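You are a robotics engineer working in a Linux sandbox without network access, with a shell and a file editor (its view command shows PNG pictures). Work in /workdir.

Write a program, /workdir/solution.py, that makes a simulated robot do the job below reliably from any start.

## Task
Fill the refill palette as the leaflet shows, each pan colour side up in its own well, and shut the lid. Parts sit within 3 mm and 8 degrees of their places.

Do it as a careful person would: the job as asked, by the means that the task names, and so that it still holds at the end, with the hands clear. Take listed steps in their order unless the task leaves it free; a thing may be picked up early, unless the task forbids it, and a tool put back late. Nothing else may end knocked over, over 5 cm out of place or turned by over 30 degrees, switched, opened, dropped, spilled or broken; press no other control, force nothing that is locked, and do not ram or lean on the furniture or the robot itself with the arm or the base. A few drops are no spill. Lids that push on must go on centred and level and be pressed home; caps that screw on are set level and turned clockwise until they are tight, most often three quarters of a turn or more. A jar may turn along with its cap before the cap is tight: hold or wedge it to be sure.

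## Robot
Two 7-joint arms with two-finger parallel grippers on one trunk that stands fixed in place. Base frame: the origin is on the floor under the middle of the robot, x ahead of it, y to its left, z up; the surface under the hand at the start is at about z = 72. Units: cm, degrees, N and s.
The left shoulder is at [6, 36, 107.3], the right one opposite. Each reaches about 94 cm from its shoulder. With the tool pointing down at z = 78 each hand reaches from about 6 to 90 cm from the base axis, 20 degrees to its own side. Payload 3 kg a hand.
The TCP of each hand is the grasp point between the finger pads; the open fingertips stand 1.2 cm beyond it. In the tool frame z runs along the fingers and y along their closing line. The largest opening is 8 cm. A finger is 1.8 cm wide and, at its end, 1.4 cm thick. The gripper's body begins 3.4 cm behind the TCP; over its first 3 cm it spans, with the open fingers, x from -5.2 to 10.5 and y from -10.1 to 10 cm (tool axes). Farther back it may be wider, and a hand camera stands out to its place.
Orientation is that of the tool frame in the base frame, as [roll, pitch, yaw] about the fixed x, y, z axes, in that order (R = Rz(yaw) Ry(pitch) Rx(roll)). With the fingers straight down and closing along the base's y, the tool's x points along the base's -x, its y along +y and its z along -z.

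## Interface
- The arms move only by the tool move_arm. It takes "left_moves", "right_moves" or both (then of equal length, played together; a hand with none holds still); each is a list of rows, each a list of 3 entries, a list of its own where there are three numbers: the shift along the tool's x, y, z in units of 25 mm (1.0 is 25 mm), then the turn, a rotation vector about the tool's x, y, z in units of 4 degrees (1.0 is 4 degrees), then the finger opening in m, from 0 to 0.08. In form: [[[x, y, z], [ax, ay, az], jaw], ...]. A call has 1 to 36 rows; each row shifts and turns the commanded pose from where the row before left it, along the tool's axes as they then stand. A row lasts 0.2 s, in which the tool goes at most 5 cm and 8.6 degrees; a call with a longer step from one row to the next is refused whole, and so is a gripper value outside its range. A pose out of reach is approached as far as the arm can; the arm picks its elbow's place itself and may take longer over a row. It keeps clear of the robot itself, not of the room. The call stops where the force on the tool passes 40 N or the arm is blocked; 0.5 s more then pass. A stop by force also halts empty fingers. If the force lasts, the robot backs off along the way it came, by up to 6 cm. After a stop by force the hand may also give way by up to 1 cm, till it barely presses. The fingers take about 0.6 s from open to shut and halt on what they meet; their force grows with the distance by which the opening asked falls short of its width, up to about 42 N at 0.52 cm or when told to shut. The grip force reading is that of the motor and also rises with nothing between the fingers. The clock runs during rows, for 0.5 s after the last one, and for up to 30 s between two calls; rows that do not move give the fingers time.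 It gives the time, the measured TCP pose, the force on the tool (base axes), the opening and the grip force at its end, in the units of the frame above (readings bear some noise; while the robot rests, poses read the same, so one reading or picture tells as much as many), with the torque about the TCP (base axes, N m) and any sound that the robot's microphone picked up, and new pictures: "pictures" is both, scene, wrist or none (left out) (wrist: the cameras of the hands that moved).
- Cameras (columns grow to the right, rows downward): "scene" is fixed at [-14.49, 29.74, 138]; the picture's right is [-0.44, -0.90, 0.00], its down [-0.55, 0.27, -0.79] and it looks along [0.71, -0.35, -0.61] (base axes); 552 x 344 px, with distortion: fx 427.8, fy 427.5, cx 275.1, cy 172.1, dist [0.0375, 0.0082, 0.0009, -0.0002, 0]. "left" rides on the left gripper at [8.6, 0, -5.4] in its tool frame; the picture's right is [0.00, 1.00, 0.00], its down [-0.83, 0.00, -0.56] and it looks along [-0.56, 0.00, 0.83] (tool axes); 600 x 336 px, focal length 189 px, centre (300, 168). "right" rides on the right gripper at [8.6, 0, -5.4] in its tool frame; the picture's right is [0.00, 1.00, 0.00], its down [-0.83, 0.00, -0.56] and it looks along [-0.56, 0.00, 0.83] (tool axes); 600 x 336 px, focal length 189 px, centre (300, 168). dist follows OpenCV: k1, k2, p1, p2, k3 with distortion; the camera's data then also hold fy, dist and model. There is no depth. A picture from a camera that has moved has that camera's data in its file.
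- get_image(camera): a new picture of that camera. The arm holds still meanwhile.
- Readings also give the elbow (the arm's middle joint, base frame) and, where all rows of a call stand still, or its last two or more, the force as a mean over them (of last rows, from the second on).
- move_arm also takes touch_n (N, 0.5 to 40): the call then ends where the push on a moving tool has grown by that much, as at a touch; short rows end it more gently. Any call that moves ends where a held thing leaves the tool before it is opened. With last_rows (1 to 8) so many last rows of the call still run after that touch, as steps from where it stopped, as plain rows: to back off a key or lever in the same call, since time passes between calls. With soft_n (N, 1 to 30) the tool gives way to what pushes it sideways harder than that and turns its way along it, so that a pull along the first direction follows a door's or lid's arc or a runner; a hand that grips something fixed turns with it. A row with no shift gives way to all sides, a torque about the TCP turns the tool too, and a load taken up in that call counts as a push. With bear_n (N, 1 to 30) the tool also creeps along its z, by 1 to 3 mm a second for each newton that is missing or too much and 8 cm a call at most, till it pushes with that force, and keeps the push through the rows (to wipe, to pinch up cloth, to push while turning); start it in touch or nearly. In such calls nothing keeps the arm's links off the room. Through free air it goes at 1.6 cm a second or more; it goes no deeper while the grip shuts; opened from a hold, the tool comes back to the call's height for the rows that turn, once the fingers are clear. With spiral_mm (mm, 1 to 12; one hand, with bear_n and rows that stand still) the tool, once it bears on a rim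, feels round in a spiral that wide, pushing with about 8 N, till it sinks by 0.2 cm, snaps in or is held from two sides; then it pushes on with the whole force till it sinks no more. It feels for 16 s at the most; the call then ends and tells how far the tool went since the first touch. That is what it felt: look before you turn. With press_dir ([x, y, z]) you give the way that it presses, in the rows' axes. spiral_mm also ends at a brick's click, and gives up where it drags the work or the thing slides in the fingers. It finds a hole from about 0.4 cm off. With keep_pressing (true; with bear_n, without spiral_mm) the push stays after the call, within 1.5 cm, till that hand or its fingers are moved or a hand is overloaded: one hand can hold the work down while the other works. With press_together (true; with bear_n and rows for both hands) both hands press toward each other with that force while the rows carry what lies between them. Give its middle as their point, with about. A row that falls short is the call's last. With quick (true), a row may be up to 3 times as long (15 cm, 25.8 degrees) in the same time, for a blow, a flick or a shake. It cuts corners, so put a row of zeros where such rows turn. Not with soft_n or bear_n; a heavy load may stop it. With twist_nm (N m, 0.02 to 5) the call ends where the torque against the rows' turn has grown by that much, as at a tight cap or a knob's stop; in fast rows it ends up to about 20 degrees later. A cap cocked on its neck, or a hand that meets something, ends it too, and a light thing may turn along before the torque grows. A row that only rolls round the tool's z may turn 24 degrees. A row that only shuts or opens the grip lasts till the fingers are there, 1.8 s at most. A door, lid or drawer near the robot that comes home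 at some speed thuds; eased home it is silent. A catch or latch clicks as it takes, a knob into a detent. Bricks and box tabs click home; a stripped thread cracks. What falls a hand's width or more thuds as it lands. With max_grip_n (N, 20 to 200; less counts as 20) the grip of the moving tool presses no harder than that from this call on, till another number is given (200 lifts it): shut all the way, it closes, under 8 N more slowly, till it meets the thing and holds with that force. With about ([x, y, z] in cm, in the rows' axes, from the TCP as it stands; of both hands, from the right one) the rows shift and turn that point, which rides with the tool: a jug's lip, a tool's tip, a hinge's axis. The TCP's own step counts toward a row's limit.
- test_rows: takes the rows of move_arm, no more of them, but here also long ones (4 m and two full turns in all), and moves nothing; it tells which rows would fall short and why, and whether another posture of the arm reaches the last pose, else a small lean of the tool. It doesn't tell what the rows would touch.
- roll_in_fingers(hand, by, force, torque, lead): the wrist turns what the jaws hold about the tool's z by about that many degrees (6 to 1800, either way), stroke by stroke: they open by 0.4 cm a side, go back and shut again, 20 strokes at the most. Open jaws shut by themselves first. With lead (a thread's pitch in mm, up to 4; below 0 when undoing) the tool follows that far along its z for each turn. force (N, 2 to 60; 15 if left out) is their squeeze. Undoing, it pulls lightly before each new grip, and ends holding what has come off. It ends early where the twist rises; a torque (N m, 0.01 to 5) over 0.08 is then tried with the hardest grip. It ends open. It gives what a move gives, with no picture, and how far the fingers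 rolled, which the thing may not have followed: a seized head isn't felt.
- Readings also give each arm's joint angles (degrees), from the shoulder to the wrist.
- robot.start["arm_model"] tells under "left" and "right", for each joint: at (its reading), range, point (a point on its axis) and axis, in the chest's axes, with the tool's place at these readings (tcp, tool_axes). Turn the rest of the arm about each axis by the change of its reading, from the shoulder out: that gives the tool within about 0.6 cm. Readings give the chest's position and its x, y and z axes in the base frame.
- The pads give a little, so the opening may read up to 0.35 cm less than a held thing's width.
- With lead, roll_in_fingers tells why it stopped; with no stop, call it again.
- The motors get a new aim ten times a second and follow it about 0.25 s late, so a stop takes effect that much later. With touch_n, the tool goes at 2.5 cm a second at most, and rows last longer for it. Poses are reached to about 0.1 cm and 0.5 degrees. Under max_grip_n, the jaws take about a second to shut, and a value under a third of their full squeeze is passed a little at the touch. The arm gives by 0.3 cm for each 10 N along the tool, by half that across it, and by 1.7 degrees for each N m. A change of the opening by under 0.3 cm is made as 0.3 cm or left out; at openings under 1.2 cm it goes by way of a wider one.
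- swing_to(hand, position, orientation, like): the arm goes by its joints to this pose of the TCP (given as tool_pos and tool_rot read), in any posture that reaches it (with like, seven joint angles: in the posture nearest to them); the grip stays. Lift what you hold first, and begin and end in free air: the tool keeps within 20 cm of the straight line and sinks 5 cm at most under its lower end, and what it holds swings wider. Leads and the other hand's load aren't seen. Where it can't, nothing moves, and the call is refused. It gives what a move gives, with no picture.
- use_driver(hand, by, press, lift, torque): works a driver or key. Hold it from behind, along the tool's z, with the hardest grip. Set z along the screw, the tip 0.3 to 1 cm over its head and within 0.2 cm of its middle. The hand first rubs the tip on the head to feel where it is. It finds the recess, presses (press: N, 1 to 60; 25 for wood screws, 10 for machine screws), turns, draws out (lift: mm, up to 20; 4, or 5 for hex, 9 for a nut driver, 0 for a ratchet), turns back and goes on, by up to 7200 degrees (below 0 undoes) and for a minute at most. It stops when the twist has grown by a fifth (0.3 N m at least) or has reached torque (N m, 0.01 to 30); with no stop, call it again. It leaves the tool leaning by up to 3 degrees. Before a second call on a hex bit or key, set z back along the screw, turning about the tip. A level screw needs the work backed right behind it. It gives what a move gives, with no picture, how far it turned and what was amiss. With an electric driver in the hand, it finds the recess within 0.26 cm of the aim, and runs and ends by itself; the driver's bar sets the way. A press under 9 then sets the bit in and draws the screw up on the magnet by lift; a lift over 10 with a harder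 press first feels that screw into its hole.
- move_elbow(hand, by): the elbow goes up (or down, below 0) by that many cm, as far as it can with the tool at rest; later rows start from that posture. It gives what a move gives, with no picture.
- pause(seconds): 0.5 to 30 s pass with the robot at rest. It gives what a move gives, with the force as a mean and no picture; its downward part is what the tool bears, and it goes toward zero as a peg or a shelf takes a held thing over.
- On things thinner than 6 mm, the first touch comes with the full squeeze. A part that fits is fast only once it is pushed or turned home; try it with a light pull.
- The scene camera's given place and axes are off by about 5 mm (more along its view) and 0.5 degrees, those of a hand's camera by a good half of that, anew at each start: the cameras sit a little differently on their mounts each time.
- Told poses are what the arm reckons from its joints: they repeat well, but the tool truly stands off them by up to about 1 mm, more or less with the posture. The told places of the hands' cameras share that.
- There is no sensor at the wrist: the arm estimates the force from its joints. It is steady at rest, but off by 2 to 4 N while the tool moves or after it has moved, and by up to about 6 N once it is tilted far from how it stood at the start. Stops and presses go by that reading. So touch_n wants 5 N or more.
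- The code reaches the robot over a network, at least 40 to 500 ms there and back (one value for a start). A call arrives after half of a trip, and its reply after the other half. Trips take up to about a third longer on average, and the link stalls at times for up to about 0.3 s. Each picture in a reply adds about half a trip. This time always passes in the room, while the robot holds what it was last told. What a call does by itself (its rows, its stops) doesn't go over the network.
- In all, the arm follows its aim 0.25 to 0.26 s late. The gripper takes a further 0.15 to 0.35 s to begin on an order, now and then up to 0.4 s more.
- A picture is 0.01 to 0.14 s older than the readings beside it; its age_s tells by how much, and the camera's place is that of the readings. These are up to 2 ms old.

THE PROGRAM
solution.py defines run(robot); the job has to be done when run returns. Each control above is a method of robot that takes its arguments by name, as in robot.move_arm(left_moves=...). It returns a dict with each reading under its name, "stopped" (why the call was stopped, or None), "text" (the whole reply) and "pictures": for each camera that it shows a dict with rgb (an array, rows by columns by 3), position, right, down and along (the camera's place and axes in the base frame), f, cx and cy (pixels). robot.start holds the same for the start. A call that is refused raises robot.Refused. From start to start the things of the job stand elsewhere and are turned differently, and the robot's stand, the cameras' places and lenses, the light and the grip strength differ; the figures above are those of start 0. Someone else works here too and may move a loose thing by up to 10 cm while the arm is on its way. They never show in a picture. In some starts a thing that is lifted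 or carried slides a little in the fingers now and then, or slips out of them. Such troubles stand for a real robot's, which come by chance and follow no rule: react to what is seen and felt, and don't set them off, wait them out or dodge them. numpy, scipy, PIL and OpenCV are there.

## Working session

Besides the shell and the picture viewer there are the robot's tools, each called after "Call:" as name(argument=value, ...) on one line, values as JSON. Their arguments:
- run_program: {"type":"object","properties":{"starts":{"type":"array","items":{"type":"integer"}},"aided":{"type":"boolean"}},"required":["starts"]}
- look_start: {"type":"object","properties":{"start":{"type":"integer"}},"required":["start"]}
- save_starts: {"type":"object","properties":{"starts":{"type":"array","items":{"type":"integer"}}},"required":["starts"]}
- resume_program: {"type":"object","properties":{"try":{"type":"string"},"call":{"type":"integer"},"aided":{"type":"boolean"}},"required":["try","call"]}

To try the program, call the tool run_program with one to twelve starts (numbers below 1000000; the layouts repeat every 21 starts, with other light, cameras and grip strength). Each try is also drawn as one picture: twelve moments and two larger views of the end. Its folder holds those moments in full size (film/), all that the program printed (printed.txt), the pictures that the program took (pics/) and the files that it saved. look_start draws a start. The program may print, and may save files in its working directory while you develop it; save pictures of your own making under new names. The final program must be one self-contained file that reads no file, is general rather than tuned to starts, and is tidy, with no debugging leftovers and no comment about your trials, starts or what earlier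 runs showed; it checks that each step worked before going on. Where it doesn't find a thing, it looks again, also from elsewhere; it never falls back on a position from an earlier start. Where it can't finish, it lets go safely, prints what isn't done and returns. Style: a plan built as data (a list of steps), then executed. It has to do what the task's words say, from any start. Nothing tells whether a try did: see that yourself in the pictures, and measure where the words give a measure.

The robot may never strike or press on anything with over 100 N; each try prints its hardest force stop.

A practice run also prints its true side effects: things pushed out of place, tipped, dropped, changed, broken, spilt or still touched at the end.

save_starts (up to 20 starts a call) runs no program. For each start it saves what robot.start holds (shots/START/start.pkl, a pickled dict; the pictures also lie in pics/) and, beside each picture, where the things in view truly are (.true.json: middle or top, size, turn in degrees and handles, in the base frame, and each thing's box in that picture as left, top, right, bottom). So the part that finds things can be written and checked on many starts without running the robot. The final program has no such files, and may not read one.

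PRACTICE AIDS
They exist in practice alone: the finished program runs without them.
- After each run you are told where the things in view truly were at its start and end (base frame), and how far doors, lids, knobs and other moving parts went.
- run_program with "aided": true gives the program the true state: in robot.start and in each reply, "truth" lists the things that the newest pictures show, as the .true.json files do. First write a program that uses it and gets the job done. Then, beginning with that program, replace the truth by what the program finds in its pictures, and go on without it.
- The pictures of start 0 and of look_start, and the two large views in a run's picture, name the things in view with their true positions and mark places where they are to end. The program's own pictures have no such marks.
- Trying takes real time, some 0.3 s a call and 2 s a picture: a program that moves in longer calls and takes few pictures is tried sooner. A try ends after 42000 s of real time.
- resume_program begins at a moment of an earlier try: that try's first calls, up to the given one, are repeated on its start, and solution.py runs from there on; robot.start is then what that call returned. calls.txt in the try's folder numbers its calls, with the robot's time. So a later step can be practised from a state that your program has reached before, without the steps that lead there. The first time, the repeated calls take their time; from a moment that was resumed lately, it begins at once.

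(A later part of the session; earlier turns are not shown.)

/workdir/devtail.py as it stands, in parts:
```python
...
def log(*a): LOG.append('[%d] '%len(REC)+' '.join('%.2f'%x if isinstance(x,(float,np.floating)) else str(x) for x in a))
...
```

Call:
run_program(starts=[20,21,22,24,28,30,39])

```text
start 20: the program ran to its end; ended at 1633 s after 853 calls; force stops 2, the hardest at 40 N; side effects: none; picture: runs/026_start20/film.png
truly, at the start (base frame, cm): refill palette middle [50.5, 1.2, 72.6], turned -180.0 degrees; white eyeshadow pan middle [58.9, -19.5, 72.5], turned -103.0 degrees; yellow eyeshadow pan middle [68.1, 5.8, 72.5], turned 91.0 degrees; orange eyeshadow pan middle [77.5, -3.8, 72.5], turned -27.0 degrees; red eyeshadow pan middle [89.4, 14.9, 72.5], turned 103.0 degrees; pink eyeshadow pan middle [77.4, -19.0, 72.5], turned 96.0 degrees; brown eyeshadow pan middle [46.2, 15.4, 72.5], turned 20.0 degrees; green eyeshadow pan middle [68.3, -14.3, 72.5], turned -7.0 degrees; teal eyeshadow pan middle [66.0, 13.2, 72.5], turned 131.0 degrees; blue eyeshadow pan middle [64.3, 19.3, 72.5], turned 80.0 degrees; purple eyeshadow pan middle [58.1, 21.7, 72.5], turned -161.0 degrees; grey eyeshadow pan middle [80.0, 9.9, 72.5], turned 164.0 degrees; black eyeshadow pan middle [76.4, -8.5, 72.5], turned -173.0 degrees; highlighter pan middle [53.4, 14.3, 72.5], turned 131.0 degrees; rose blush pan middle [36.5, 19.6, 72.5], turned 177.0 degrees; peach blush pan middle [52.7, -13.5, 72.5], turned 32.0 degrees
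truly, at the end (base frame, cm): refill palette middle [51.1, 1.2, 72.6], turned 180.0 degrees; white eyeshadow pan middle [61.3, -4.0, 73.2], turned -90.0 degrees; yellow eyeshadow pan middle [57.2, -4.0, 73.2], turned 90.0 degrees; orange eyeshadow pan middle [53.1, -4.0, 73.2], turned 0.0 degrees; red eyeshadow pan middle [49.0, -4.0, 73.2], turned 90.0 degrees; pink eyeshadow pan middle [44.9, -4.0, 73.2], turned 90.0 degrees; brown eyeshadow pan middle [40.8, -3.9, 73.2], turned 90.0 degrees; green eyeshadow pan middle [61.3, -0.1, 73.2], turned 0.0 degrees; teal eyeshadow pan middle [57.3, -0.1, 73.2], turned 90.0 degrees; blue eyeshadow pan middle [53.2, 0.0, 73.2], turned 90.0 degrees; purple eyeshadow pan middle [49.1, 0.0, 73.2], turned 180.0 degrees; grey eyeshadow pan middle [45.0, 0.0, 73.2], turned 90.0 degrees; black eyeshadow pan middle [40.9, 0.0, 73.2], turned -180.0 degrees; highlighter pan middle [59.8, 4.1, 73.1], turned 131.0 degrees; rose blush pan middle [54.0, 4.2, 73.1], turned 177.0 degrees; peach blush pan middle [48.2, 4.2, 73.1], turned 76.0 degrees
The palette is filled and its lid is shut.
853 calls; slips 0 troubles 4 ['stops so far: 2, the hardest at 40 N']

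start 21: the program ran to its end; ended at 1270 s after 676 calls; force stops 0; side effects: none; picture: runs/026_start21/film.png
truly, at the start (base frame, cm): refill palette middle [53.1, -4.4, 72.6], turned 106.0 degrees; white eyeshadow pan middle [70.2, 9.7, 72.5], turned -114.0 degrees; yellow eyeshadow pan middle [76.2, 5.7, 72.5], turned 52.0 degrees; orange eyeshadow pan middle [35.0, -13.9, 72.5], turned -32.0 degrees; red eyeshadow pan middle [87.4, 14.1, 72.5], turned -72.0 degrees; pink eyeshadow pan middle [80.2, -7.6, 72.5], turned 74.0 degrees; brown eyeshadow pan middle [72.0, 19.9, 72.5], turned 0.0 degrees; green eyeshadow pan middle [59.9, 21.4, 72.5], turned -103.0 degrees; teal eyeshadow pan middle [82.2, -0.4, 72.5], turned -112.0 degrees; blue eyeshadow pan middle [79.9, 11.5, 72.5], turned -17.0 degrees; purple eyeshadow pan middle [61.9, 14.4, 72.5], turned -33.0 degrees; grey eyeshadow pan middle [72.9, -16.4, 72.5], turned 96.0 degrees; black eyeshadow pan middle [73.3, -10.6, 72.5], turned 125.0 degrees; highlighter pan middle [28.4, -4.3, 72.5], turned 154.0 degrees; rose blush pan middle [29.4, -17.5, 72.5], turned 98.0 degrees; peach blush pan middle [49.1, 14.9, 72.5], turned -63.0 degrees
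truly, at the end (base frame, cm): refill palette middle [53.3, -5.0, 72.6], turned 106.0 degrees; white eyeshadow pan middle [51.2, -16.2, 73.2], turned 16.0 degrees; yellow eyeshadow pan middle [50.0, -12.3, 73.2], turned 16.0 degrees; orange eyeshadow pan middle [48.8, -8.4, 73.1], turned -74.0 degrees; red eyeshadow pan middle [47.7, -4.4, 73.2], turned -74.0 degrees; pink eyeshadow pan middle [46.6, -0.5, 73.2], turned -74.0 degrees; brown eyeshadow pan middle [45.4, 3.4, 73.2], turned 16.0 degrees; green eyeshadow pan middle [54.9, -15.1, 73.2], turned -74.0 degrees; teal eyeshadow pan middle [53.8, -11.2, 73.2], turned -74.0 degrees; blue eyeshadow pan middle [52.7, -7.3, 73.2], turned 16.0 degrees; purple eyeshadow pan middle [51.5, -3.3, 73.2], turned -74.0 degrees; grey eyeshadow pan middle [50.4, 0.6, 73.2], turned -164.0 degrees; black eyeshadow pan middle [49.2, 4.6, 73.2], turned -164.0 degrees; highlighter pan middle [58.6, -12.5, 73.1], turned 140.0 degrees; rose blush pan middle [57.0, -6.9, 73.1], turned 99.0 degrees; peach blush pan middle [55.3, -1.3, 73.1], turned -62.0 degrees
The palette is filled and its lid is shut.
676 calls; slips 2 troubles 2 []

start 22: the program ran to its end; ended at 1345 s after 685 calls; force stops 1, the hardest at 40 N; side effects: none; picture: runs/026_start22/film.png
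truly, at the start (base frame, cm): refill palette middle [53.9, 0.7, 72.6], turned 177.0 degrees; white eyeshadow pan middle [65.9, 13.7, 72.5], turned -92.0 degrees; yellow eyeshadow pan middle [59.8, 18.9, 72.5], turned 79.0 degrees; orange eyeshadow pan middle [52.8, -14.4, 72.5], turned 39.0 degrees; red eyeshadow pan middle [53.9, 20.1, 72.5], turned 129.0 degrees; pink eyeshadow pan middle [58.3, -18.4, 72.5], turned 157.0 degrees; brown eyeshadow pan middle [47.5, 13.5, 72.5], turned -113.0 degrees; green eyeshadow pan middle [80.1, -16.7, 72.5], turned 46.0 degrees; teal eyeshadow pan middle [89.5, 11.4, 72.5], turned -123.0 degrees; blue eyeshadow pan middle [80.6, 5.4, 72.5], turned 129.0 degrees; purple eyeshadow pan middle [74.6, -13.2, 72.5], turned 92.0 degrees; grey eyeshadow pan middle [75.9, -5.0, 72.5], turned 97.0 degrees; black eyeshadow pan middle [77.4, 0.3, 72.5], turned 170.0 degrees; highlighter pan middle [34.0, 19.7, 72.5], turned -110.0 degrees; rose blush pan middle [40.6, 16.5, 72.5], turned 83.0 degrees; peach blush pan middle [32.7, -1.4, 72.5], turned -157.0 degrees
truly, at the end (base frame, cm): refill palette middle [54.8, 1.0, 72.6], turned 177.0 degrees; white eyeshadow pan middle [64.7, -4.7, 73.2], turned -93.0 degrees; yellow eyeshadow pan middle [60.6, -4.5, 73.2], turned 177.0 degrees; orange eyeshadow pan middle [56.5, -4.3, 73.2], turned 87.0 degrees; red eyeshadow pan middle [52.5, -4.1, 73.2], turned 177.0 degrees; pink eyeshadow pan middle [48.3, -3.8, 73.2], turned 177.0 degrees; brown eyeshadow pan middle [44.2, -3.6, 73.2], turned -93.0 degrees; green eyeshadow pan middle [65.0, -0.7, 73.2], turned -3.0 degrees; teal eyeshadow pan middle [60.9, -0.5, 73.2], turned -93.0 degrees; blue eyeshadow pan middle [56.8, -0.3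, 73.2], turned 87.0 degrees; purple eyeshadow pan middle [52.7, -0.1, 73.2], turned 87.0 degrees; grey eyeshadow pan middle [48.6, 0.1, 73.2], turned 177.0 degrees; black eyeshadow pan middle [44.4, 0.4, 73.2], turned 87.0 degrees; highlighter pan middle [63.6, 3.5, 73.1], turned -23.0 degrees; rose blush pan middle [57.8, 3.8, 73.1], turned 79.0 degrees; peach blush pan middle [52.1, 4.1, 73.1], turned -159.0 degrees
The palette is filled and its lid is shut.
685 calls; slips 0 troubles 1 ['stops so far: 1, the hardest at 40 N']

start 24: the program ran to its end; ended at 1154 s after 584 calls; force stops 0; side effects: none; picture: runs/026_start24/film.png
truly, at the start (base frame, cm): refill palette middle [56.3, 3.7, 72.6], turned -110.0 degrees; white eyeshadow pan middle [57.3, -21.5, 72.5], turned -50.0 degrees; yellow eyeshadow pan middle [78.5, 9.6, 72.5], turned 108.0 degrees; orange eyeshadow pan middle [39.4, -10.4, 72.5], turned -136.0 degrees; red eyeshadow pan middle [83.8, 8.6, 72.5], turned 34.0 degrees; pink eyeshadow pan middle [77.1, -24.9, 72.5], turned -136.0 degrees; brown eyeshadow pan middle [77.5, -7.9, 72.5], turned -71.0 degrees; green eyeshadow pan middle [73.8, 2.4, 72.5], turned -7.0 degrees; teal eyeshadow pan middle [41.5, -17.1, 72.5], turned -176.0 degrees; blue eyeshadow pan middle [82.9, -14.4, 72.5], turned -51.0 degrees; purple eyeshadow pan middle [53.8, -16.5, 72.5], turned -172.0 degrees; grey eyeshadow pan middle [73.8, -17.7, 72.5], turned -77.0 degrees; black eyeshadow pan middle [71.1, -8.8, 72.5], turned -34.0 degrees; highlighter pan middle [29.0, -16.4, 72.5], turned -15.0 degrees; rose blush pan middle [30.8, 0.1, 72.5], turned 22.0 degrees; peach blush pan middle [40.4, 8.8, 72.5], turned -54.0 degrees
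truly, at the end (base frame, cm): refill palette middle [56.8, 4.3, 72.6], turned -109.0 degrees; white eyeshadow pan middle [65.1, 12.2, 73.2], turned 161.0 degrees; yellow eyeshadow pan middle [63.8, 8.3, 73.2], turned -109.0 degrees; orange eyeshadow pan middle [62.4, 4.5, 73.2], turned -109.0 degrees; red eyeshadow pan middle [61.1, 0.6, 73.2], turned 71.0 degrees; pink eyeshadow pan middle [59.7, -3.2, 73.2], turned -109.0 degrees; brown eyeshadow pan middle [58.4, -7.2, 73.2], turned 161.0 degrees; green eyeshadow pan middle [61.4, 13.6, 73.2], turned -19.0 degrees; teal eyeshadow pan middle [60.0, 9.7, 73.2], turned 161.0 degrees; blue eyeshadow pan middle [58.7, 5.8, 73.2], turned -19.0 degrees; purple eyeshadow pan middle [57.3, 2.0, 73.2], turned 161.0 degrees; grey eyeshadow pan middle [55.9, -1.9, 73.2], turned -110.0 degrees; black eyeshadow pan middle [54.5, -5.8, 73.2], turned -109.0 degrees; highlighter pan middle [56.9, 13.4, 73.1], turned -20.0 degrees; rose blush pan middle [55.0, 8.0, 73.1], turned 18.0 degrees; peach blush pan middle [53.1, 2.6, 73.1], turned -58.0 degrees
The palette is filled and its lid is shut.
584 calls; slips 0 troubles 2 []

start 28: the program ran to its end; ended at 1304 s after 698 calls; force stops 0; side effects: none; picture: runs/026_start28/film.png
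truly, at the start (base frame, cm): refill palette middle [58.2, 14.5, 72.6], turned -40.0 degrees; white eyeshadow pan middle [69.0, 25.5, 72.5], turned 162.0 degrees; yellow eyeshadow pan middle [82.1, 31.0, 72.5], turned 154.0 degrees; orange eyeshadow pan middle [53.7, -6.8, 72.5], turned 86.0 degrees; red eyeshadow pan middle [89.2, 41.1, 72.5], turned 2.0 degrees; pink eyeshadow pan middle [82.5, 10.2, 72.5], turned 146.0 degrees; brown eyeshadow pan middle [85.4, 21.5, 72.5], turned 132.0 degrees; green eyeshadow pan middle [75.8, 28.3, 72.5], turned 40.0 degrees; teal eyeshadow pan middle [79.5, 22.3, 72.5], turned 83.0 degrees; blue eyeshadow pan middle [80.4, 15.5, 72.5], turned 97.0 degrees; purple eyeshadow pan middle [77.5, 5.8, 72.5], turned -125.0 degrees; grey eyeshadow pan middle [74.4, 46.5, 72.5], turned -116.0 degrees; black eyeshadow pan middle [72.0, 31.2, 72.5], turned -10.0 degrees; highlighter pan middle [37.0, -0.7, 72.5], turned -91.0 degrees; rose blush pan middle [68.8, -4.1, 72.5], turned -21.0 degrees; peach blush pan middle [46.2, 6.1, 72.5], turned 42.0 degrees
truly, at the end (base frame, cm): refill palette middle [57.6, 14.8, 72.6], turned -40.0 degrees; white eyeshadow pan middle [53.1, 25.4, 73.2], turned 140.0 degrees; yellow eyeshadow pan middle [56.2, 22.8, 73.2], turned 140.0 degrees; orange eyeshadow pan middle [59.4, 20.2, 73.2], turned 140.0 degrees; red eyeshadow pan middle [62.5, 17.6, 73.2], turned 50.0 degrees; pink eyeshadow pan middle [65.6, 14.9, 73.2], turned 140.0 degrees; brown eyeshadow pan middle [68.8, 12.3, 73.2], turned 140.0 degrees; green eyeshadow pan middle [50.5, 22.4, 73.2], turned 50.0 degrees; teal eyeshadow pan middle [53.6, 19.7, 73.2], turned 50.0 degrees; blue eyeshadow pan middle [56.8, 17.1, 73.2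], turned 140.0 degrees; purple eyeshadow pan middle [59.9, 14.5, 73.2], turned -130.0 degrees; grey eyeshadow pan middle [63.1, 11.8, 73.2], turned -130.0 degrees; black eyeshadow pan middle [66.3, 9.2, 73.2], turned 140.0 degrees; highlighter pan middle [49.0, 18.1, 73.1], turned -85.0 degrees; rose blush pan middle [53.5, 14.3, 73.1], turned -16.0 degrees; peach blush pan middle [57.9, 10.6, 73.1], turned 48.0 degrees
The palette is filled and its lid is shut.
698 calls; slips 3 troubles 4 []

start 30: the program ran to its end; ended at 1079 s after 584 calls; force stops 0; side effects: none; picture: runs/026_start30/film.png
truly, at the start (base frame, cm): refill palette middle [51.6, 1.9, 72.6], turned 176.0 degrees; white eyeshadow pan middle [83.2, -3.3, 72.5], turned 174.0 degrees; yellow eyeshadow pan middle [52.6, 16.2, 72.5], turned -116.0 degrees; orange eyeshadow pan middle [80.5, 7.7, 72.5], turned 36.0 degrees; red eyeshadow pan middle [53.7, 21.6, 72.5], turned 40.0 degrees; pink eyeshadow pan middle [64.8, -15.2, 72.5], turned -131.0 degrees; brown eyeshadow pan middle [71.9, 19.4, 72.5], turned -14.0 degrees; green eyeshadow pan middle [70.6, -0.1, 72.5], turned 95.0 degrees; teal eyeshadow pan middle [70.5, -8.0, 72.5], turned 165.0 degrees; blue eyeshadow pan middle [74.9, 8.6, 72.5], turned -110.0 degrees; purple eyeshadow pan middle [88.6, 15.9, 72.5], turned 111.0 degrees; grey eyeshadow pan middle [59.9, 16.0, 72.5], turned 140.0 degrees; black eyeshadow pan middle [74.4, -16.0, 72.5], turned -69.0 degrees; highlighter pan middle [30.2, -6.7, 72.5], turned 179.0 degrees; rose blush pan middle [27.1, 2.0, 72.5], turned 7.0 degrees; peach blush pan middle [25.6, -13.4, 72.5], turned 77.0 degrees
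truly, at the end (base frame, cm): refill palette middle [52.9, 1.7, 72.6], turned 176.0 degrees; white eyeshadow pan middle [62.8, -4.1, 73.2], turned 177.0 degrees; yellow eyeshadow pan middle [58.7, -3.9, 73.2], turned -94.0 degrees; orange eyeshadow pan middle [54.6, -3.5, 73.2], turned -4.0 degrees; red eyeshadow pan middle [50.5, -3.3, 73.2], turned 86.0 degrees; pink eyeshadow pan middle [46.4, -3.0, 73.2], turned 176.0 degrees; brown eyeshadow pan middle [42.3, -2.8, 73.2], turned -4.0 degrees; green eyeshadow pan middle [63.1, 0.0, 73.2], turned 86.0 degrees; teal eyeshadow pan middle [59.0, 0.2, 73.2], turned 86.0 degrees; blue eyeshadow pan middle [54.9, 0.4, 73.2], turned -94.0 degrees; purple eyeshadow pan middle [50.8, 0.7, 73.2], turned 86.0 degrees; grey eyeshadow pan middle [46.7, 0.9, 73.2], turned 176.0 degrees; black eyeshadow pan middle [42.5, 1.2, 73.2], turned -4.0 degrees; highlighter pan middle [61.8, 4.2, 73.1], turned 147.0 degrees; rose blush pan middle [56.0, 4.6, 73.1], turned 4.0 degrees; peach blush pan middle [50.2, 4.9, 73.1], turned 73.0 degrees
The palette is filled and its lid is shut.
584 calls; slips 0 troubles 2 []

start 39: the program ran to its end; ended at 1015 s after 507 calls; force stops 0; side effects: none; picture: runs/026_start39/film.png
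truly, at the start (base frame, cm): refill palette middle [53.3, -8.5, 72.6], turned 177.0 degrees; white eyeshadow pan middle [79.7, 7.2, 72.5], turned -32.0 degrees; yellow eyeshadow pan middle [82.9, 14.9, 72.5], turned -131.0 degrees; orange eyeshadow pan middle [70.5, 10.7, 72.5], turned -93.0 degrees; red eyeshadow pan middle [83.1, -1.2, 72.5], turned 19.0 degrees; pink eyeshadow pan middle [58.7, 18.9, 72.5], turned 99.0 degrees; brown eyeshadow pan middle [62.5, 9.0, 72.5], turned 103.0 degrees; green eyeshadow pan middle [61.0, 14.0, 72.5], turned 156.0 degrees; teal eyeshadow pan middle [72.6, 5.0, 72.5], turned -180.0 degrees; blue eyeshadow pan middle [75.5, -17.4, 72.5], turned -95.0 degrees; purple eyeshadow pan middle [53.0, 14.5, 72.5], turned -82.0 degrees; grey eyeshadow pan middle [85.2, 9.3, 72.5], turned 80.0 degrees; black eyeshadow pan middle [67.2, 16.2, 72.5], turned 157.0 degrees; highlighter pan middle [52.5, 8.2, 72.5], turned 138.0 degrees; rose blush pan middle [34.5, -0.3, 72.5], turned -66.0 degrees; peach blush pan middle [25.0, 0.4, 72.5], turned 113.0 degrees
truly, at the end (base frame, cm): refill palette middle [54.0, -8.5, 72.6], turned 177.0 degrees; white eyeshadow pan middle [64.0, -14.2, 73.2], turned -3.0 degrees; yellow eyeshadow pan middle [59.9, -14.0, 73.2], turned 177.0 degrees; orange eyeshadow pan middle [55.8, -13.8, 73.2], turned -93.0 degrees; red eyeshadow pan middle [51.7, -13.6, 73.2], turned -3.0 degrees; pink eyeshadow pan middle [47.6, -13.3, 73.2], turned 87.0 degrees; brown eyeshadow pan middle [43.5, -13.1, 73.2], turned 87.0 degrees; green eyeshadow pan middle [64.2, -10.3, 73.2], turned 177.0 degrees; teal eyeshadow pan middle [60.1, -10.1, 73.2], turned 177.0 degrees; blue eyeshadow pan middle [56.0,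 -9.8, 73.2], turned 177.0 degrees; purple eyeshadow pan middle [52.0, -9.6, 73.2], turned -93.0 degrees; grey eyeshadow pan middle [47.9, -9.3, 73.2], turned 87.0 degrees; black eyeshadow pan middle [43.7, -9.1, 73.2], turned 177.0 degrees; highlighter pan middle [62.9, -6.0, 73.1], turned 135.0 degrees; rose blush pan middle [57.1, -5.7, 73.1], turned -70.0 degrees; peach blush pan middle [51.3, -5.4, 73.1], turned 125.0 degrees
The palette is filled and its lid is shut.
507 calls; slips 1 troubles 2 []
```

```bash
cd /workdir; cat > ev <<'EOF'
#!/bin/bash
# ev RUNPREFIX : troubles, slips, force stops, thuds
for d in /workdir/runs/$1*; do r=$(basename $d); echo "== $r feel:$(grep -c ' down ' $d/log.txt) $(grep -o 'real.*' $d/log.txt)"; grep -E "SLIP|TROUBLE|passed its limit|thud|TURN|TOPPLE|Error|blocked" $d/log.txt | grep -v "slipped out" | sed -E 's/ into its well//; s/set the //; s/ +/ /g; s/\(the readings are from after the stop\)//; s/; the commanded pose is now the measured one//; s/the force on the tool passed its limit/LIMIT/' | cut -c1-${W:-150}; done
EOF
chmod +x ev; ./ev 026
```

```text
== 026_start20 feel:50 real 1288.66 cpu 196.60
[172] TROUBLE white pan it was not where it had been
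[201] jaws 2.82 2.81 0.30 stopped in row 4 (left hand): LIMIT at 40 N  [60.74 -3.57 74.57 89.8 -7.9 ]
[202] play left 4 [60.73 -3.56 74.53 89.8 -7.9 ] err [-0.01 0.01 -3.74 0. 0. ] 2.81 [2.6, 0.2, 0.2] stopped in row 2 (left hand): LIMIT at 40 N  t 519
[350] TROUBLE green pan it lay otherwise than it had seemed
[584] TROUBLE second applicator it does not go into its well
[659] TROUBLE second applicator it does not go into its well
== 026_start21 feel:35 real 970.94 cpu 107.35
[291] SLIP teal pan [ 53.79 -10.89 76.42 16.3 0.2 ] stopped in row 10 (left hand): the held thing left the tool 553.40
[616] SLIP bronzer [28.65 9.76 76.64 -0.17 -7.7 ] stopped in row 7 (left hand): the held thing left the tool 1128.90
== 026_start22 feel:35 real 1076.15 cpu 132.56
[63] play left 8 [63.88 -4.66 74.79 86.33 -8. ] err [ 0.05 -0.03 0.46 -0.3 0. ] 2.50 [-2.1, 1.4, 5.4] stopped in row 8 (left hand): LIMIT at 40 N  t 1
[564] TROUBLE second applicator it does not go into its well
== 026_start24 feel:20 real 944.32 cpu 172.44
[129] TROUBLE red pan it was not where it had been
[233] TROUBLE red pan the lid did not follow
== 026_start28 feel:29 real 1044.61 cpu 174.84
[296] SLIP green pan [ 50.88 22.21 75.4 230.6 0.1 ] stopped in row 2 (left hand): the held thing left the tool 628.60
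[314] SLIP teal pan [ 65.05 7.39 76.43 124. 0.2 ] stopped in row 4 (left hand): the held thing left the tool 672.90
[430] SLIP black pan [ 84.91 26.5 76.56 224.1 -3.7 ] stopped in row 25 (left hand): the held thing left the tool 880.30
[491] TROUBLE black pan it does not go into its well
== 026_start30 feel:31 real 887.71 cpu 123.59
[154] TROUBLE pink pan it was not where it had been
[466] TROUBLE second applicator it does not go into its well
== 026_start39 feel:20 real 764.33 cpu 68.13
[46] TROUBLE white pan it was not where it had been
[90] SLIP yellow pan [ 61.83 -10.37 76.56 92.71 -8.1 ] stopped in row 16 (left hand): the held thing left the tool 207.30
```

View /workdir/runs/026_start20/film.png

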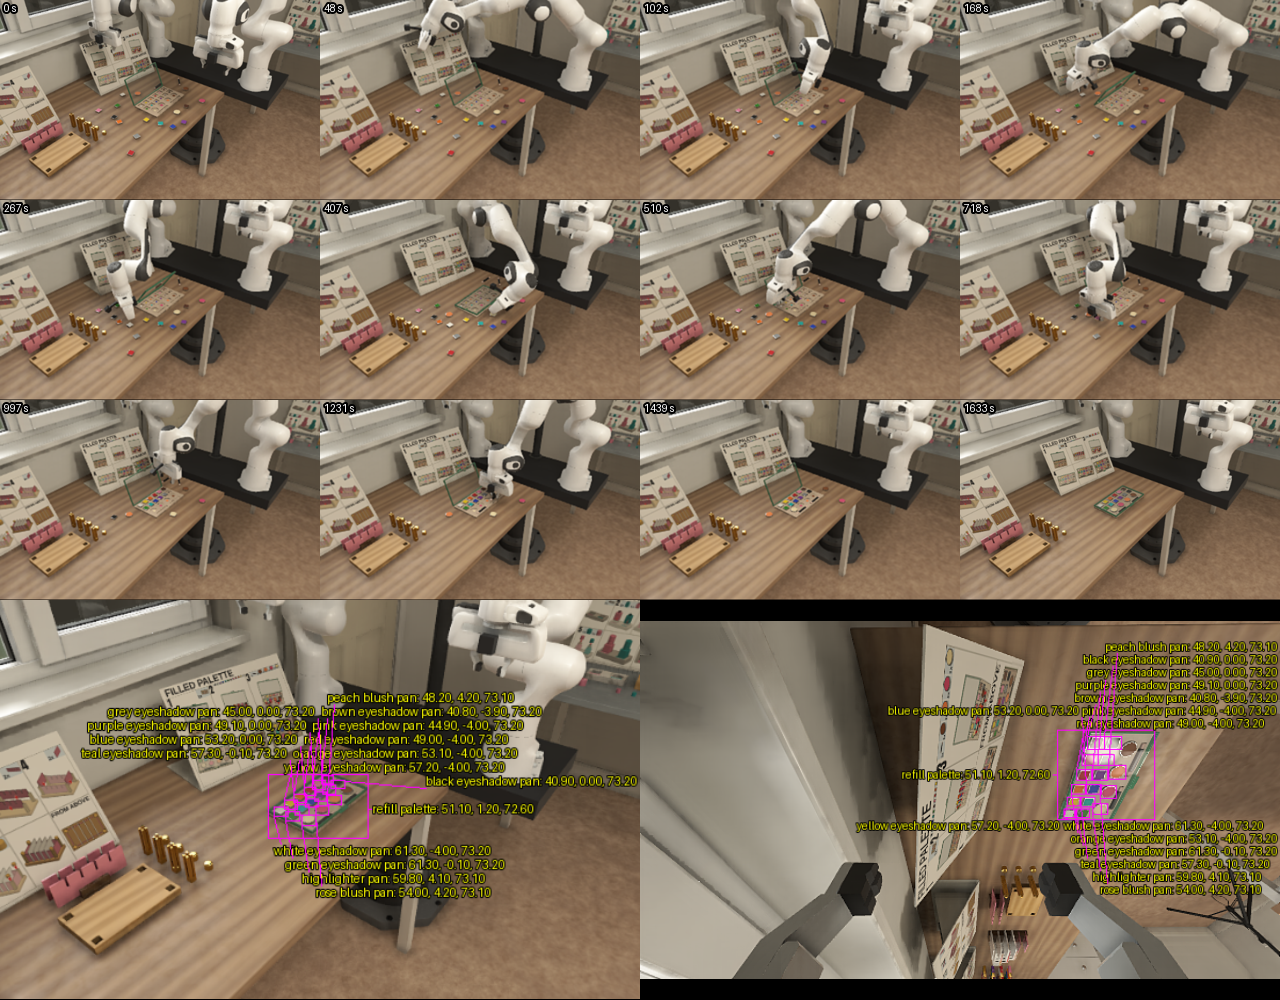

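```bash
cd /workdir && W=170 ./lg 026_start30 420 505 "SEAT|fit stick|held|palette|down|TROUBLE|sits|seated\?|put"; echo; W=170 ./lg 026_start22 515 600 "SEAT|fit stick|held|palette|down|TROUBLE|sits|seated\?|put"
```

```text
[425] down [0.03 -0.01 0.29 0.16 0.3] (0.13, 0)
[431] down [0.01 0.04 0.45 -0.34 -0.3] (-0.13, 0)
[434] down [0.02 0.04 0.12 -0.04 -0.] (0, 0.13)
[440] down [0.05 -0.03 0.52 -0.04 -0.] (0, -0.13)
[444] down [0.01 0.02 0.47 -0.04 -0.] (0.27, 0)
[450] down [0.02 -0.03 0.45 -0.04 -0.] (-0.27, 0)
[453] down [0.02 0.02 0.47 -0.04 -0.] (0.42, 0)
[459] down [0.04 -0.04 0.18 -0.14 -0.4] (-0.42, 0)
[465] down [0.01 -0.01 0.53 -0.14 0.1] (0, 0)
[466] TROUBLE set the second applicator into its well it does not go into its well
[470] put [0.02 0.07 0.05 -0.1 0.2] [41.26 19.2 72.93 209.9]
[472] SEAT second applicator right G0,0 [41.26 19.2 73.68 209.9 0.] [47.57 8.39 74.33 176.44 0.] 5.36
[474] fit stick [41.24 19.19 72.9 210.52] [0.02 -0.] 0.62 [1. 0.92 1. 1.] -0.01
[477] held [-0.03 0. 0.77 0.02] [-0.02 -0.02 -0.01 -0.02 0.2] None
[480] fit stick [47.55 8.31 75.67 176.49] [0.06 0.08] 0.29 [0.92 0.83 1. 0.83] -0.01
[480] held now [0.03 -0.08 0.77 0.29] [0.06 -0.08 0. 0.29]
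[480] palette [52.97 1.78 72.63 176.53] [-0.01 -0.07 -0.02 0.1] 9 10 False 0.55
[484] down [-0.03 -0.03 0.13 -0.03 0.] (0, 0)
[487] down [0.07 -0.01 0.11 -0.03 0.] (0.13, 0)
[497] palette [52.95 1.83 72.65 176.67] [-0.02 0.05 0. 0.13] 14 14 False 0.49
[497] palette [52.97 1.82 72.65 176.74] [-0. 0.05 0. 0.21] 10 10 False 0.60
[497] palette [52.95 1.81 72.62 176.58] [-0.02 0.03 -0.03 0.05] 10 11 False 0.43
[497] seated? second applicator [0.01 -0.04 -0.24] -0.24 0.64 3 True
[497] SEAT highlighter right G0,0 [30.25 -6.55 73.78 300. 0.] [61.82 4.31 74.43 266.66 0.] 8.88
[503] held [-0.03 0.03 0.71 -299.9] [0.04 -0.01 -0.07 -0.1 -0.1] None

[517] fit stick [49.22 7.36 75.7 -2.27] [0.03 -0.03] 0.53 [0.92 0.83 1. 0.92] -0.02
[517] held now [-0.01 0.03 0.75 0.53] [0.03 0.03 0. 0.53]
[517] palette [54.71 0.92 72.62 177.29] [-0.03 0.04 -0.03 -0.04] 9 9 False 0.62
[520] down [-0.01 0.01 0.12 0.21 0.1] (0, 0)
[526] down [-0.05 -0.02 0.13 0.31 0.2] (0.13, 0)
[532] down [0.04 0. 0.12 0.11 -0.1] (-0.13, 0)
[536] down [0.05 -0.09 0.13 0.01 0.] (0, 0.13)
[541] down [0.04 -0.03 0.48 0.01 0.2] (0, -0.13)
[544] down [0.02 0.02 0.27 0.01 0.6] (0.27, 0)
[547] down [-0.01 0.02 0.26 -0.09 -0.2] (-0.27, 0)
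[551] down [0.02 0.01 0.29 0.01 0.2] (0.42, 0)
[557] down [0.06 -0. 0.25 -0.09 -0.5] (-0.42, 0)
[563] down [-0.02 0.02 0.14 0.41 -0.1] (0, 0)
[564] TROUBLE set the second applicator into its well it does not go into its well
[568] put [-0.03 -0.05 -0.05 0.05 0.3] [33.91 -12.06 72.88 52.8]
[570] SEAT second applicator left G0,0 [33.91 -12.06 73.68 52.8 0.] [49.21 7.39 74.33 -2.71 0.] 6.14
[572] fit stick [33.9 -12.07 72.9 53.33] [-0.01 0.] 0.53 [0.92 1. 1. 0.83] -0.04
[575] held [0.02 0.06 0.8 -0.37] [-0.06 0.02 0.02 0.37 0.2] None
[578] fit stick [49.28 7.39 75.52 -2.74] [0.05 0.] -0.14 [1. 0.67 1. 1.] 0.01
[578] held now [0.07 -0. 0.8 -0.14] [0.05 -0. -0. -0.14]
[578] palette [54.75 1. 72.63 177.05] [0.04 0.08 -0.02 -0.24] 9 9 False 0.65
[583] down [0.03 -0.04 0.06 0.15 0.1] (0, 0)
[586] palette [54.73 1.01 72.6 177.04] [-0.02 0.01 -0.05 -0.01] 10 10 False 0.49
[586] fit stick [49.37 7.61 73.55 176.83] [-0.11 -0.12] -0.21 [0.92 0.5 0.92 1.] -0.03
[586] sits second applicator (([-0.11, -0.12, 0.]), -0.213536040621932)
[586] SEAT highlighter left G-8,0.4 [34.55 19.7 73.89 0. -8.] [63.59 3.95 74.54 87.04 -8.] 11.46
[592] held [-0.27 -0.03 0.93 0.1] [-0. -0.03 -0.01 -0.1 0.2] None
[595] held now [-0.46 -0.01 0.95 0.] [-0.19 -0.01 0.03 0.]
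[595] palette [54.74 0.92 72.67 177.04] [0.01 -0.08 0.02 -0.01] 9 10 False 0.34
[598] down [0.01 -0.02 -0.03 -0.11 -0.1] (0, 0)
```

```bash
cd /workdir && cat > t34.py <<'EOF'
import glob,re,sys,numpy as np,collections
H=collections.defaultdict(list); seqs=[]
for f in sorted(sum([glob.glob(f'runs/{p}*/log.txt') for p in sys.argv[1:]],[])):
    cur=None
    for l in open(f):
        m=re.match(r'\[(\d+)\] SEAT (.*?) (left|right) Grip\(tilt=(-?\d+), shift=([\d.]+)',l)
        if m: cur=dict(run=f.split('/')[1],call=int(m[1]),name=m[2],hand=m[3],tilt=int(m[4]),shift=float(m[5]),z=[],held=None); seqs.append(cur)
        m=re.match(r'\[\d+\] down \[(.*?)\]',l)
        if m: cur['z'].append(float(m[1].split()[2]))
def kind(n): return 'stick' if 'applic' in n else 'square' if 'pan' in n else 'round'
for k in ('square','round','stick'):
    z=np.array([s['z'][0] for s in seqs if s['z'] and kind(s['name'])==k])
    print(k,len(z),' '.join('%.2f:%d'%(a,c) for a,c in zip(np.arange(-.2,.7,.05),np.histogram(z,np.arange(-.2,.75,.05)-.001)[0]) if c))
for s in seqs:
    if len(s['z'])>1: print(s['run'],s['call'],s['name'][:6],s['hand'][0],s['tilt'],s['shift'],' '.join('%d'%round(z*100) for z in s['z']))
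EOF
python t34.py 021_start1 025 026
```

```text
square 170 -0.10:5 -0.05:64 -0.00:63 0.05:5 0.10:3 0.20:2 0.25:4 0.30:9 0.35:9 0.40:4 0.45:2
round 56 -0.05:18 -0.00:26 0.05:3 0.10:1 0.15:4 0.20:1 0.25:2 0.35:1
stick 33 -0.15:1 -0.05:2 -0.00:9 0.05:6 0.10:10 0.15:2 0.40:3
021_start12 329 black  l 0 0.0 35 5
021_start13 41 white  l -8 0.4 35 31 31 -4
021_start13 331 purple l -8 0.4 38 3
021_start13 377 black  r 12 0.0 46 48 -2
021_start13 406 first  r 0 0.0 44 43 42 5
021_start13 511 peach  l 0 0.0 37 19 17 35 46 25 29 25 20 10
025_start14 201 white  l -8 0.4 11 16 15 -7
025_start14 306 pink p l -8 0.4 36 1
025_start14 385 blue p r 12 0.0 47 46 43 8
025_start14 427 purple r 0 0.0 44 45 36 3
025_start14 539 highli l 0 0.0 24 1
025_start15 497 rose b l 0 0.0 16 13 32 20 41 12 27 18 62 -2
025_start16 63 yellow l -8 0.4 38 1
025_start16 89 orange l -8 0.4 38 4
025_start16 163 brown  l -8 0.4 34 1
025_start16 268 purple l -8 0.4 40 36 46 1
025_start16 309 grey p l -8 0.4 34 5
025_start16 455 highli r 0 0.0 28 24 0
025_start16 485 rose b r 0 0.0 13 19 -3
025_start19 47 white  r -8 0.4 28 39 -4
025_start19 92 yellow r -8 0.4 41 53 19 65 37 58 54 58 63 48
025_start19 173 orange r -8 0.4 24 38 -6
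025_start19 217 red pa r -8 0.4 14 31 -12
025_start19 296 green  r -8 0.4 27 37 -10
025_start19 352 blue p l 0 0.0 29 42 28 33 30 47 40 47 47 34
025_start19 420 blue p l 0 0.0 30 45 -2
025_start19 614 second l 0 0.0 44 8
025_start19 685 peach  l 0 0.0 16 13 2
025_start8 99 yellow l -8 0.4 44 -2
026_start20 438 grey p l -4 0.4 34 -3
026_start20 469 black  r 12 0.0 35 1
026_start20 517 second l 0 0.0 17 16 30 53 52 29 45 32 34 17
026_start20 590 second l 0 0.0 14 14 17 56 14 49 43 48 48 14
026_start20 665 second l 0 0.0 15 14 39 46 57 34 59 24 52 14
026_start20 776 peach  r 0 0.0 27 3
026_start21 60 yellow l -8 0.4 13 62 12
026_start21 361 grey p r 0 0.0 34 45 35 30 40 48 44 48 44 -3
026_start21 453 first  r 0 0.0 13 15 14 62 14
026_start21 624 bronze l -8 0.4 18 1
026_start22 45 white  l -8 0.4 31 1
026_start22 76 yellow l -8 0.4 33 -6
026_start22 231 brown  l -8 0.4 32 -1
026_start22 439 first  l -8 0.4 13 12 17 60 13
026_start22 503 second l 0 0.0 12 13 12 13 48 27 26 29 25 14
026_start24 269 red pa r -8 0.4 31 34 -2
026_start28 370 purple l -4 0.4 39 3
026_start28 439 black  l -8 0.4 24 21 26 33 41 36 36 37 35 18
026_start30 64 white  l -8 0.4 35 -1
026_start30 282 teal p l 0 0.0 27 -4
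026_start30 407 second r 0 0.0 13 29 45 12 52 47 45 47 18 53
026_start30 472 second r 0 0.0 13 11
026_start39 373 second r 0 0.0 42 8
026_start39 432 peach  r 0 0.0 19 2
```

```bash
cd /workdir && W=210 ./lg 026_start20 195 207; echo; W=210 ./lg 026_start22 52 66 "play|down|jaws"; echo; W=170 ./lg 026_start24 120 260 "PUSH|lid|TROUBLE|STAGE|FOUND|fit sq|again"
```

```text
[195] fit square [60.75 -3.85 75.77 89.27] [0.09 0.08] -0.53 [0.83 1. 1. 0.5] 0.04
[195] held now [-0.2 -0.08 0.93 -0.53] [0.09 -0.08 -0.01 -0.53]
[195] palette [50.49 1.2 72.66 180.04] [-0.02 -0.02 0.01 -0.03] 11 13 True 0.38
[196] play left 2 [60.71 -3.54 75.35 89.81 -7.9] err [-0.04 -0.02 0. -0.22 0.] 2.50 [2.0, 1.1, 1.8] t 511.70 sw 2.19 ey 20.10 twist -1.14 
[197] play left 1 [60.82 -3.46 75.33 90.3 -7.9] err [0.07 0.06 -0.02 0.26 0.] 2.50 [2.7, 0.5, 1.7] t 512.60 sw 2.11 ey 20.10 twist -1.12 
[198] play left 1 [60.72 -3.54 75.31 90.31 -7.8] err [-0.03 -0.02 -0.04 0.28 0.1] 2.50 [3.0, 0.4, 1.4] t 513.50 sw 2.11 ey 20.10 twist -1.28 
[199] play left 1 [60.74 -3.55 75.43 89.86 -8.2] err [-0.01 -0.03 0.08 -0.18 -0.3] 2.50 [2.7, 0.7, 1.5] t 514.50 sw 2.49 ey 20.30 twist -1.11 
[200] play left 8 [60.74 -3.58 74.56 89.7 -8.] err [-0.01 -0.06 0.16 -0.34 -0.1] 2.50 [0.8, 1.4, 5.5] t 516.80 sw 2.46 ey 20.00 twist -0.99 
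[200] down [-0.01 -0.06 0.01 -0.34 -0.1] (0, 0)
[201] jaws 2.82 2.81 0.30 stopped in row 4 (left hand): the force on the tool passed its limit at 40 N (the readings are from after the stop) [60.74 -3.57 74.57 89.8 -7.9]
[202] play left 4 [60.73 -3.56 74.53 89.8 -7.9] err [-0.01 0.01 -3.74 0. 0.] 2.81 [2.6, 0.2, 0.2] stopped in row 2 (left hand): the force on the tool passed its limit at 40 N (the readings are from after the st
[203] palette [50.51 1.2 72.66 180.02] [0.01 -0. 0.01 -0.02] 9 11 False 0.86
[203] fit square [60.78 -3.96 73.65 180.59] [-0.02 -0.04] 0.57 [1. 0.42 0. 0.92] 0.06
[203] sits white pan False
[203] way [[60.1, -5.1, 83.6, 60.0, 0.0]] ends [0.46 2.2]
[204] play left 10 [60.08 -5.1 83.57 59.9 0.2] err [-0.02 0.01 -0.03 -0.1 0.2] 2.81 [1.4, -0.3, -0.3] t 522.30 sw 2.70 ey 20.79 twist 2.29 
[205] jaws 8.00 7.96 0.10 None [60.07 -5.09 83.58 59.9 0.2]
[206] way [[61.1, -4.2, 87.2, -5.5, 0.1], [61.1, -4.2, 87.2, -30.0, 0.0]] ends [2.19 3.25]
[206] elbow [2.7 -11.7 -7.8 -3.9 -0. 3.9 7.8 11.7] [14 15 15 15 15 12 6 1] [1.01 0.86 0.56 0.49 0.79 1.11 1.44 1.78] 3 [9.04 -0.02 -10.27 0.01 9.48 -0.04 -5.65]
swung 1 [0.01 -0.08 0.01 -0. -0.1] [-1.64 0.02 1.97 -0.01 -1.68 0.04 0.95] None 526.30

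[52] play left 18 [65.93 14.16 77.54 90.29 -7.9] err [-0.02 0.06 -0.05 0.29 0.1] 3.74 [0.0, -0.6, 1.6] t 128.40 sw 3.04 ey 28.49 twist -0.61 
[54] play left 4 [65.81 13.98 74.94 87.79 -8.] err [-0.03 -0.04 0.05 0.02 -0.] 3.74 [-0.2, 0.3, -0.1] t 130.50 sw 3.78 ey 28.41 twist 0.14 
[55] play left 4 [65.94 14.07 73.83 87.8 -8.] err [0.1 0.05 -0.06 0.04 -0.] 3.74 [-0.1, -0.1, 1.1] t 132.10 sw 3.98 ey 28.41 twist 0.22 
[56] jaws 0.00 2.50 18.60 None [65.92 14.07 73.81 87.8 -8.]
[57] play left 3 [65.79 14.02 76.6 87.3 -8.] err [-0.05 0. 0.01 -0.46 0.] 2.50 [0.4, 0.1, -0.4] t 135.70 sw 3.87 ey 28.68 twist 0.37 
[58] play left 8 [64. -4.58 76.63 87.4 -8.] err [0.05 0.01 0.04 0.43 0.] 2.50 [0.0, 0.7, 0.1] t 138.10 sw 3.32 ey 20.38 twist 0.04 
[60] play left 2 [63.88 -4.66 75.29 86.3 -7.9] err [0.05 -0.03 0.01 -0.33 0.1] 2.50 [0.5, 0.0, 1.1] t 140.10 sw 3.65 ey 20.30 twist 0.34 
[61] play left 1 [63.87 -4.67 75.31 86.8 -8.] err [0.04 -0.04 0.03 0.17 -0.] 2.50 [-0.4, 0.7, 0.7] t 141.10 sw 3.56 ey 20.19 twist 0.30 
[62] play left 1 [63.79 -4.63 75.29 86.8 -8.] err [-0.04 0. 0.01 0.17 -0.] 2.50 [0.8, 0.6, 1.1] t 142.10 sw 3.56 ey 20.21 twist 0.32 
[63] play left 8 [63.88 -4.66 74.79 86.33 -8.] err [0.05 -0.03 0.46 -0.3 0.] 2.50 [-2.1, 1.4, 5.4] stopped in row 8 (left hand): the force on the tool passed its limit at 40 N (the readings are from after the s
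[63] down [0.05 -0.03 0.31 -0.3 0.] (0, 0)
[64] play left 1 [63.87 -4.65 74.85 86.3 -8.] err [-0.01 0.01 -0.34 -0.03 0.] 2.50 [0.1, 0.1, -0.5] t 145.40 sw 3.76 ey 20.19 twist 0.49 
[65] play left 1 [63.83 -4.5 75.39 86.3 -8.] err [-0.01 0. 0.11 -0.33 0.] 2.50 [0.1, 0.7, -1.0] t 146.40 sw 3.79 ey 20.40 twist 0.55 
[66] play left 1 [63.86 -4.53 75.25 86.8 -8.] err [0.02 -0.03 -0.03 0.17 -0.] 2.50 [0.3, 0.7, 0.2] t 147.60 sw 3.64 ey 20.31 twist 0.43 

[126] palette again [56.41 3.87 72.65 250.35] [0. 0. 0. 0.] 0.91
[126] lid 0.93 0.05 55.00
[126] lid now 55.00
[126] STAGE red pan left G28,0 -8 [83.8 8.6 73.76 22. 28.] [42. -8. 73.76 22. 28.] 24.28
[129] fit square [83.8 8.6 73. 30.] [0. 0.] 0.00 [0. 0. 0. 0.] 0.00
[129] TROUBLE set the red pan into its well it was not where it had been
[138] fit square [64.77 11.85 73.65 250.04] [-0.08 -0.01] -0.31 [1. 1. 0.83 0.92] 0.02
[138] fit square [63.47 7.99 73.65 249.12] [-0.1 0.06] -1.23 [0.58 0.92 0.83 0.33] 0.03
[138] fit square [64.8 11.75 73.65 250.71] [0.01 0.05] 0.36 [1. 0.92 1. 1.] 0.02
[138] fit square [64.83 11.85 73.65 250.34] [-0.1 0.04] -0.01 [1. 1. 1. 1.] 0.02
[138] FOUND red pan [89.83 12.05 72.79 27.88] 72.96 False
[138] PUSH 55.00 111.72 left 2.75 [52.61 5.23 86.17 -19.51 0.] [68.08 -0.25 86.84 -19.51 0.]
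[149] palette again [56.21 3.87 72.65 250.49] [-0.25 0. 0. 0.] 0.94
[149] lid 0.94 0.01 111.50
[149] lid now 111.80
[149] PUSH 111.80 55.00 left 2.99 [72.53 -1.83 86.01 -19.51 0.] [57.71 3.42 86.17 -19.51 0.]
[160] palette again [56.46 3.87 72.65 250.49] [0. 0. 0. 0.] 0.91
[160] lid 0.93 0.05 55.50
[160] lid now 55.31
[160] STAGE green pan left G10,0 0 [73.75 2.3 73.62 0. 10.] [48. -14. 73.62 0. 10.] 18.58
[163] fit square [73.76 2.39 73. -6.36] [0.01 0.09] -6.36 [1. 1. 0.83 1.] 0.03
[172] STAGE black pan right G0,0 0 [71.2 -8.65 73.48 150. 0.] [46. 8. 73.48 170. 0.] 18.30
[181] fit square [71.09 -8.77 73. 56.39] [-0.16 0.03] -3.61 [1. 1. 1. 1.] 0.03
[191] STAGE red pan left G42,0 45 [89.83 12.05 73.77 -17.12 42.] [40. -8. 73.77 2.88 42.] 37.50
[203] fit square [89.78 12.03 73. 29.31] [-0.06 0.01] 1.44 [1. 0.67 1. 1.] -0.00
[221] PUSH 55.31 111.80 left 2.75 [52.68 5.21 86.21 -19.51 0.] [68.1 -0.26 86.83 -19.51 0.]
[233] palette again [56.21 3.87 72.65 250.49] [-0.25 0. 0. 0.] 0.89
[233] lid 0.95 0.04 3.00
[233] lid now 3.19
[233] TROUBLE set the red pan into its well the lid did not follow
[233] STAGE black pan right G0,0 0 [46.01 8.04 73.48 350.1 0.] [60. -18. 73.48 310.1 0.] 23.06
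[238] fit square [46.13 8.01 73. 169.99] [-0.13 0.] -0.11 [1. 1. 0.92 1.] 0.04
[247] PUSH 3.19 55.00 right 6.20 [45.8 7.64 74.23 340.49 37.81] [54.3 4.63 86.17 340.49 0.]
[258] palette again [56.71 3.87 72.65 252.49] [0.25 0. 0. 2.] 0.91
[258] lid 0.94 0.05 55.00
[258] lid now 54.93
[258] PUSH 54.93 111.80 right 2.75 [52.59 5.24 86.16 160.49 0.] [68.1 -0.26 86.83 160.49 -0.]
```

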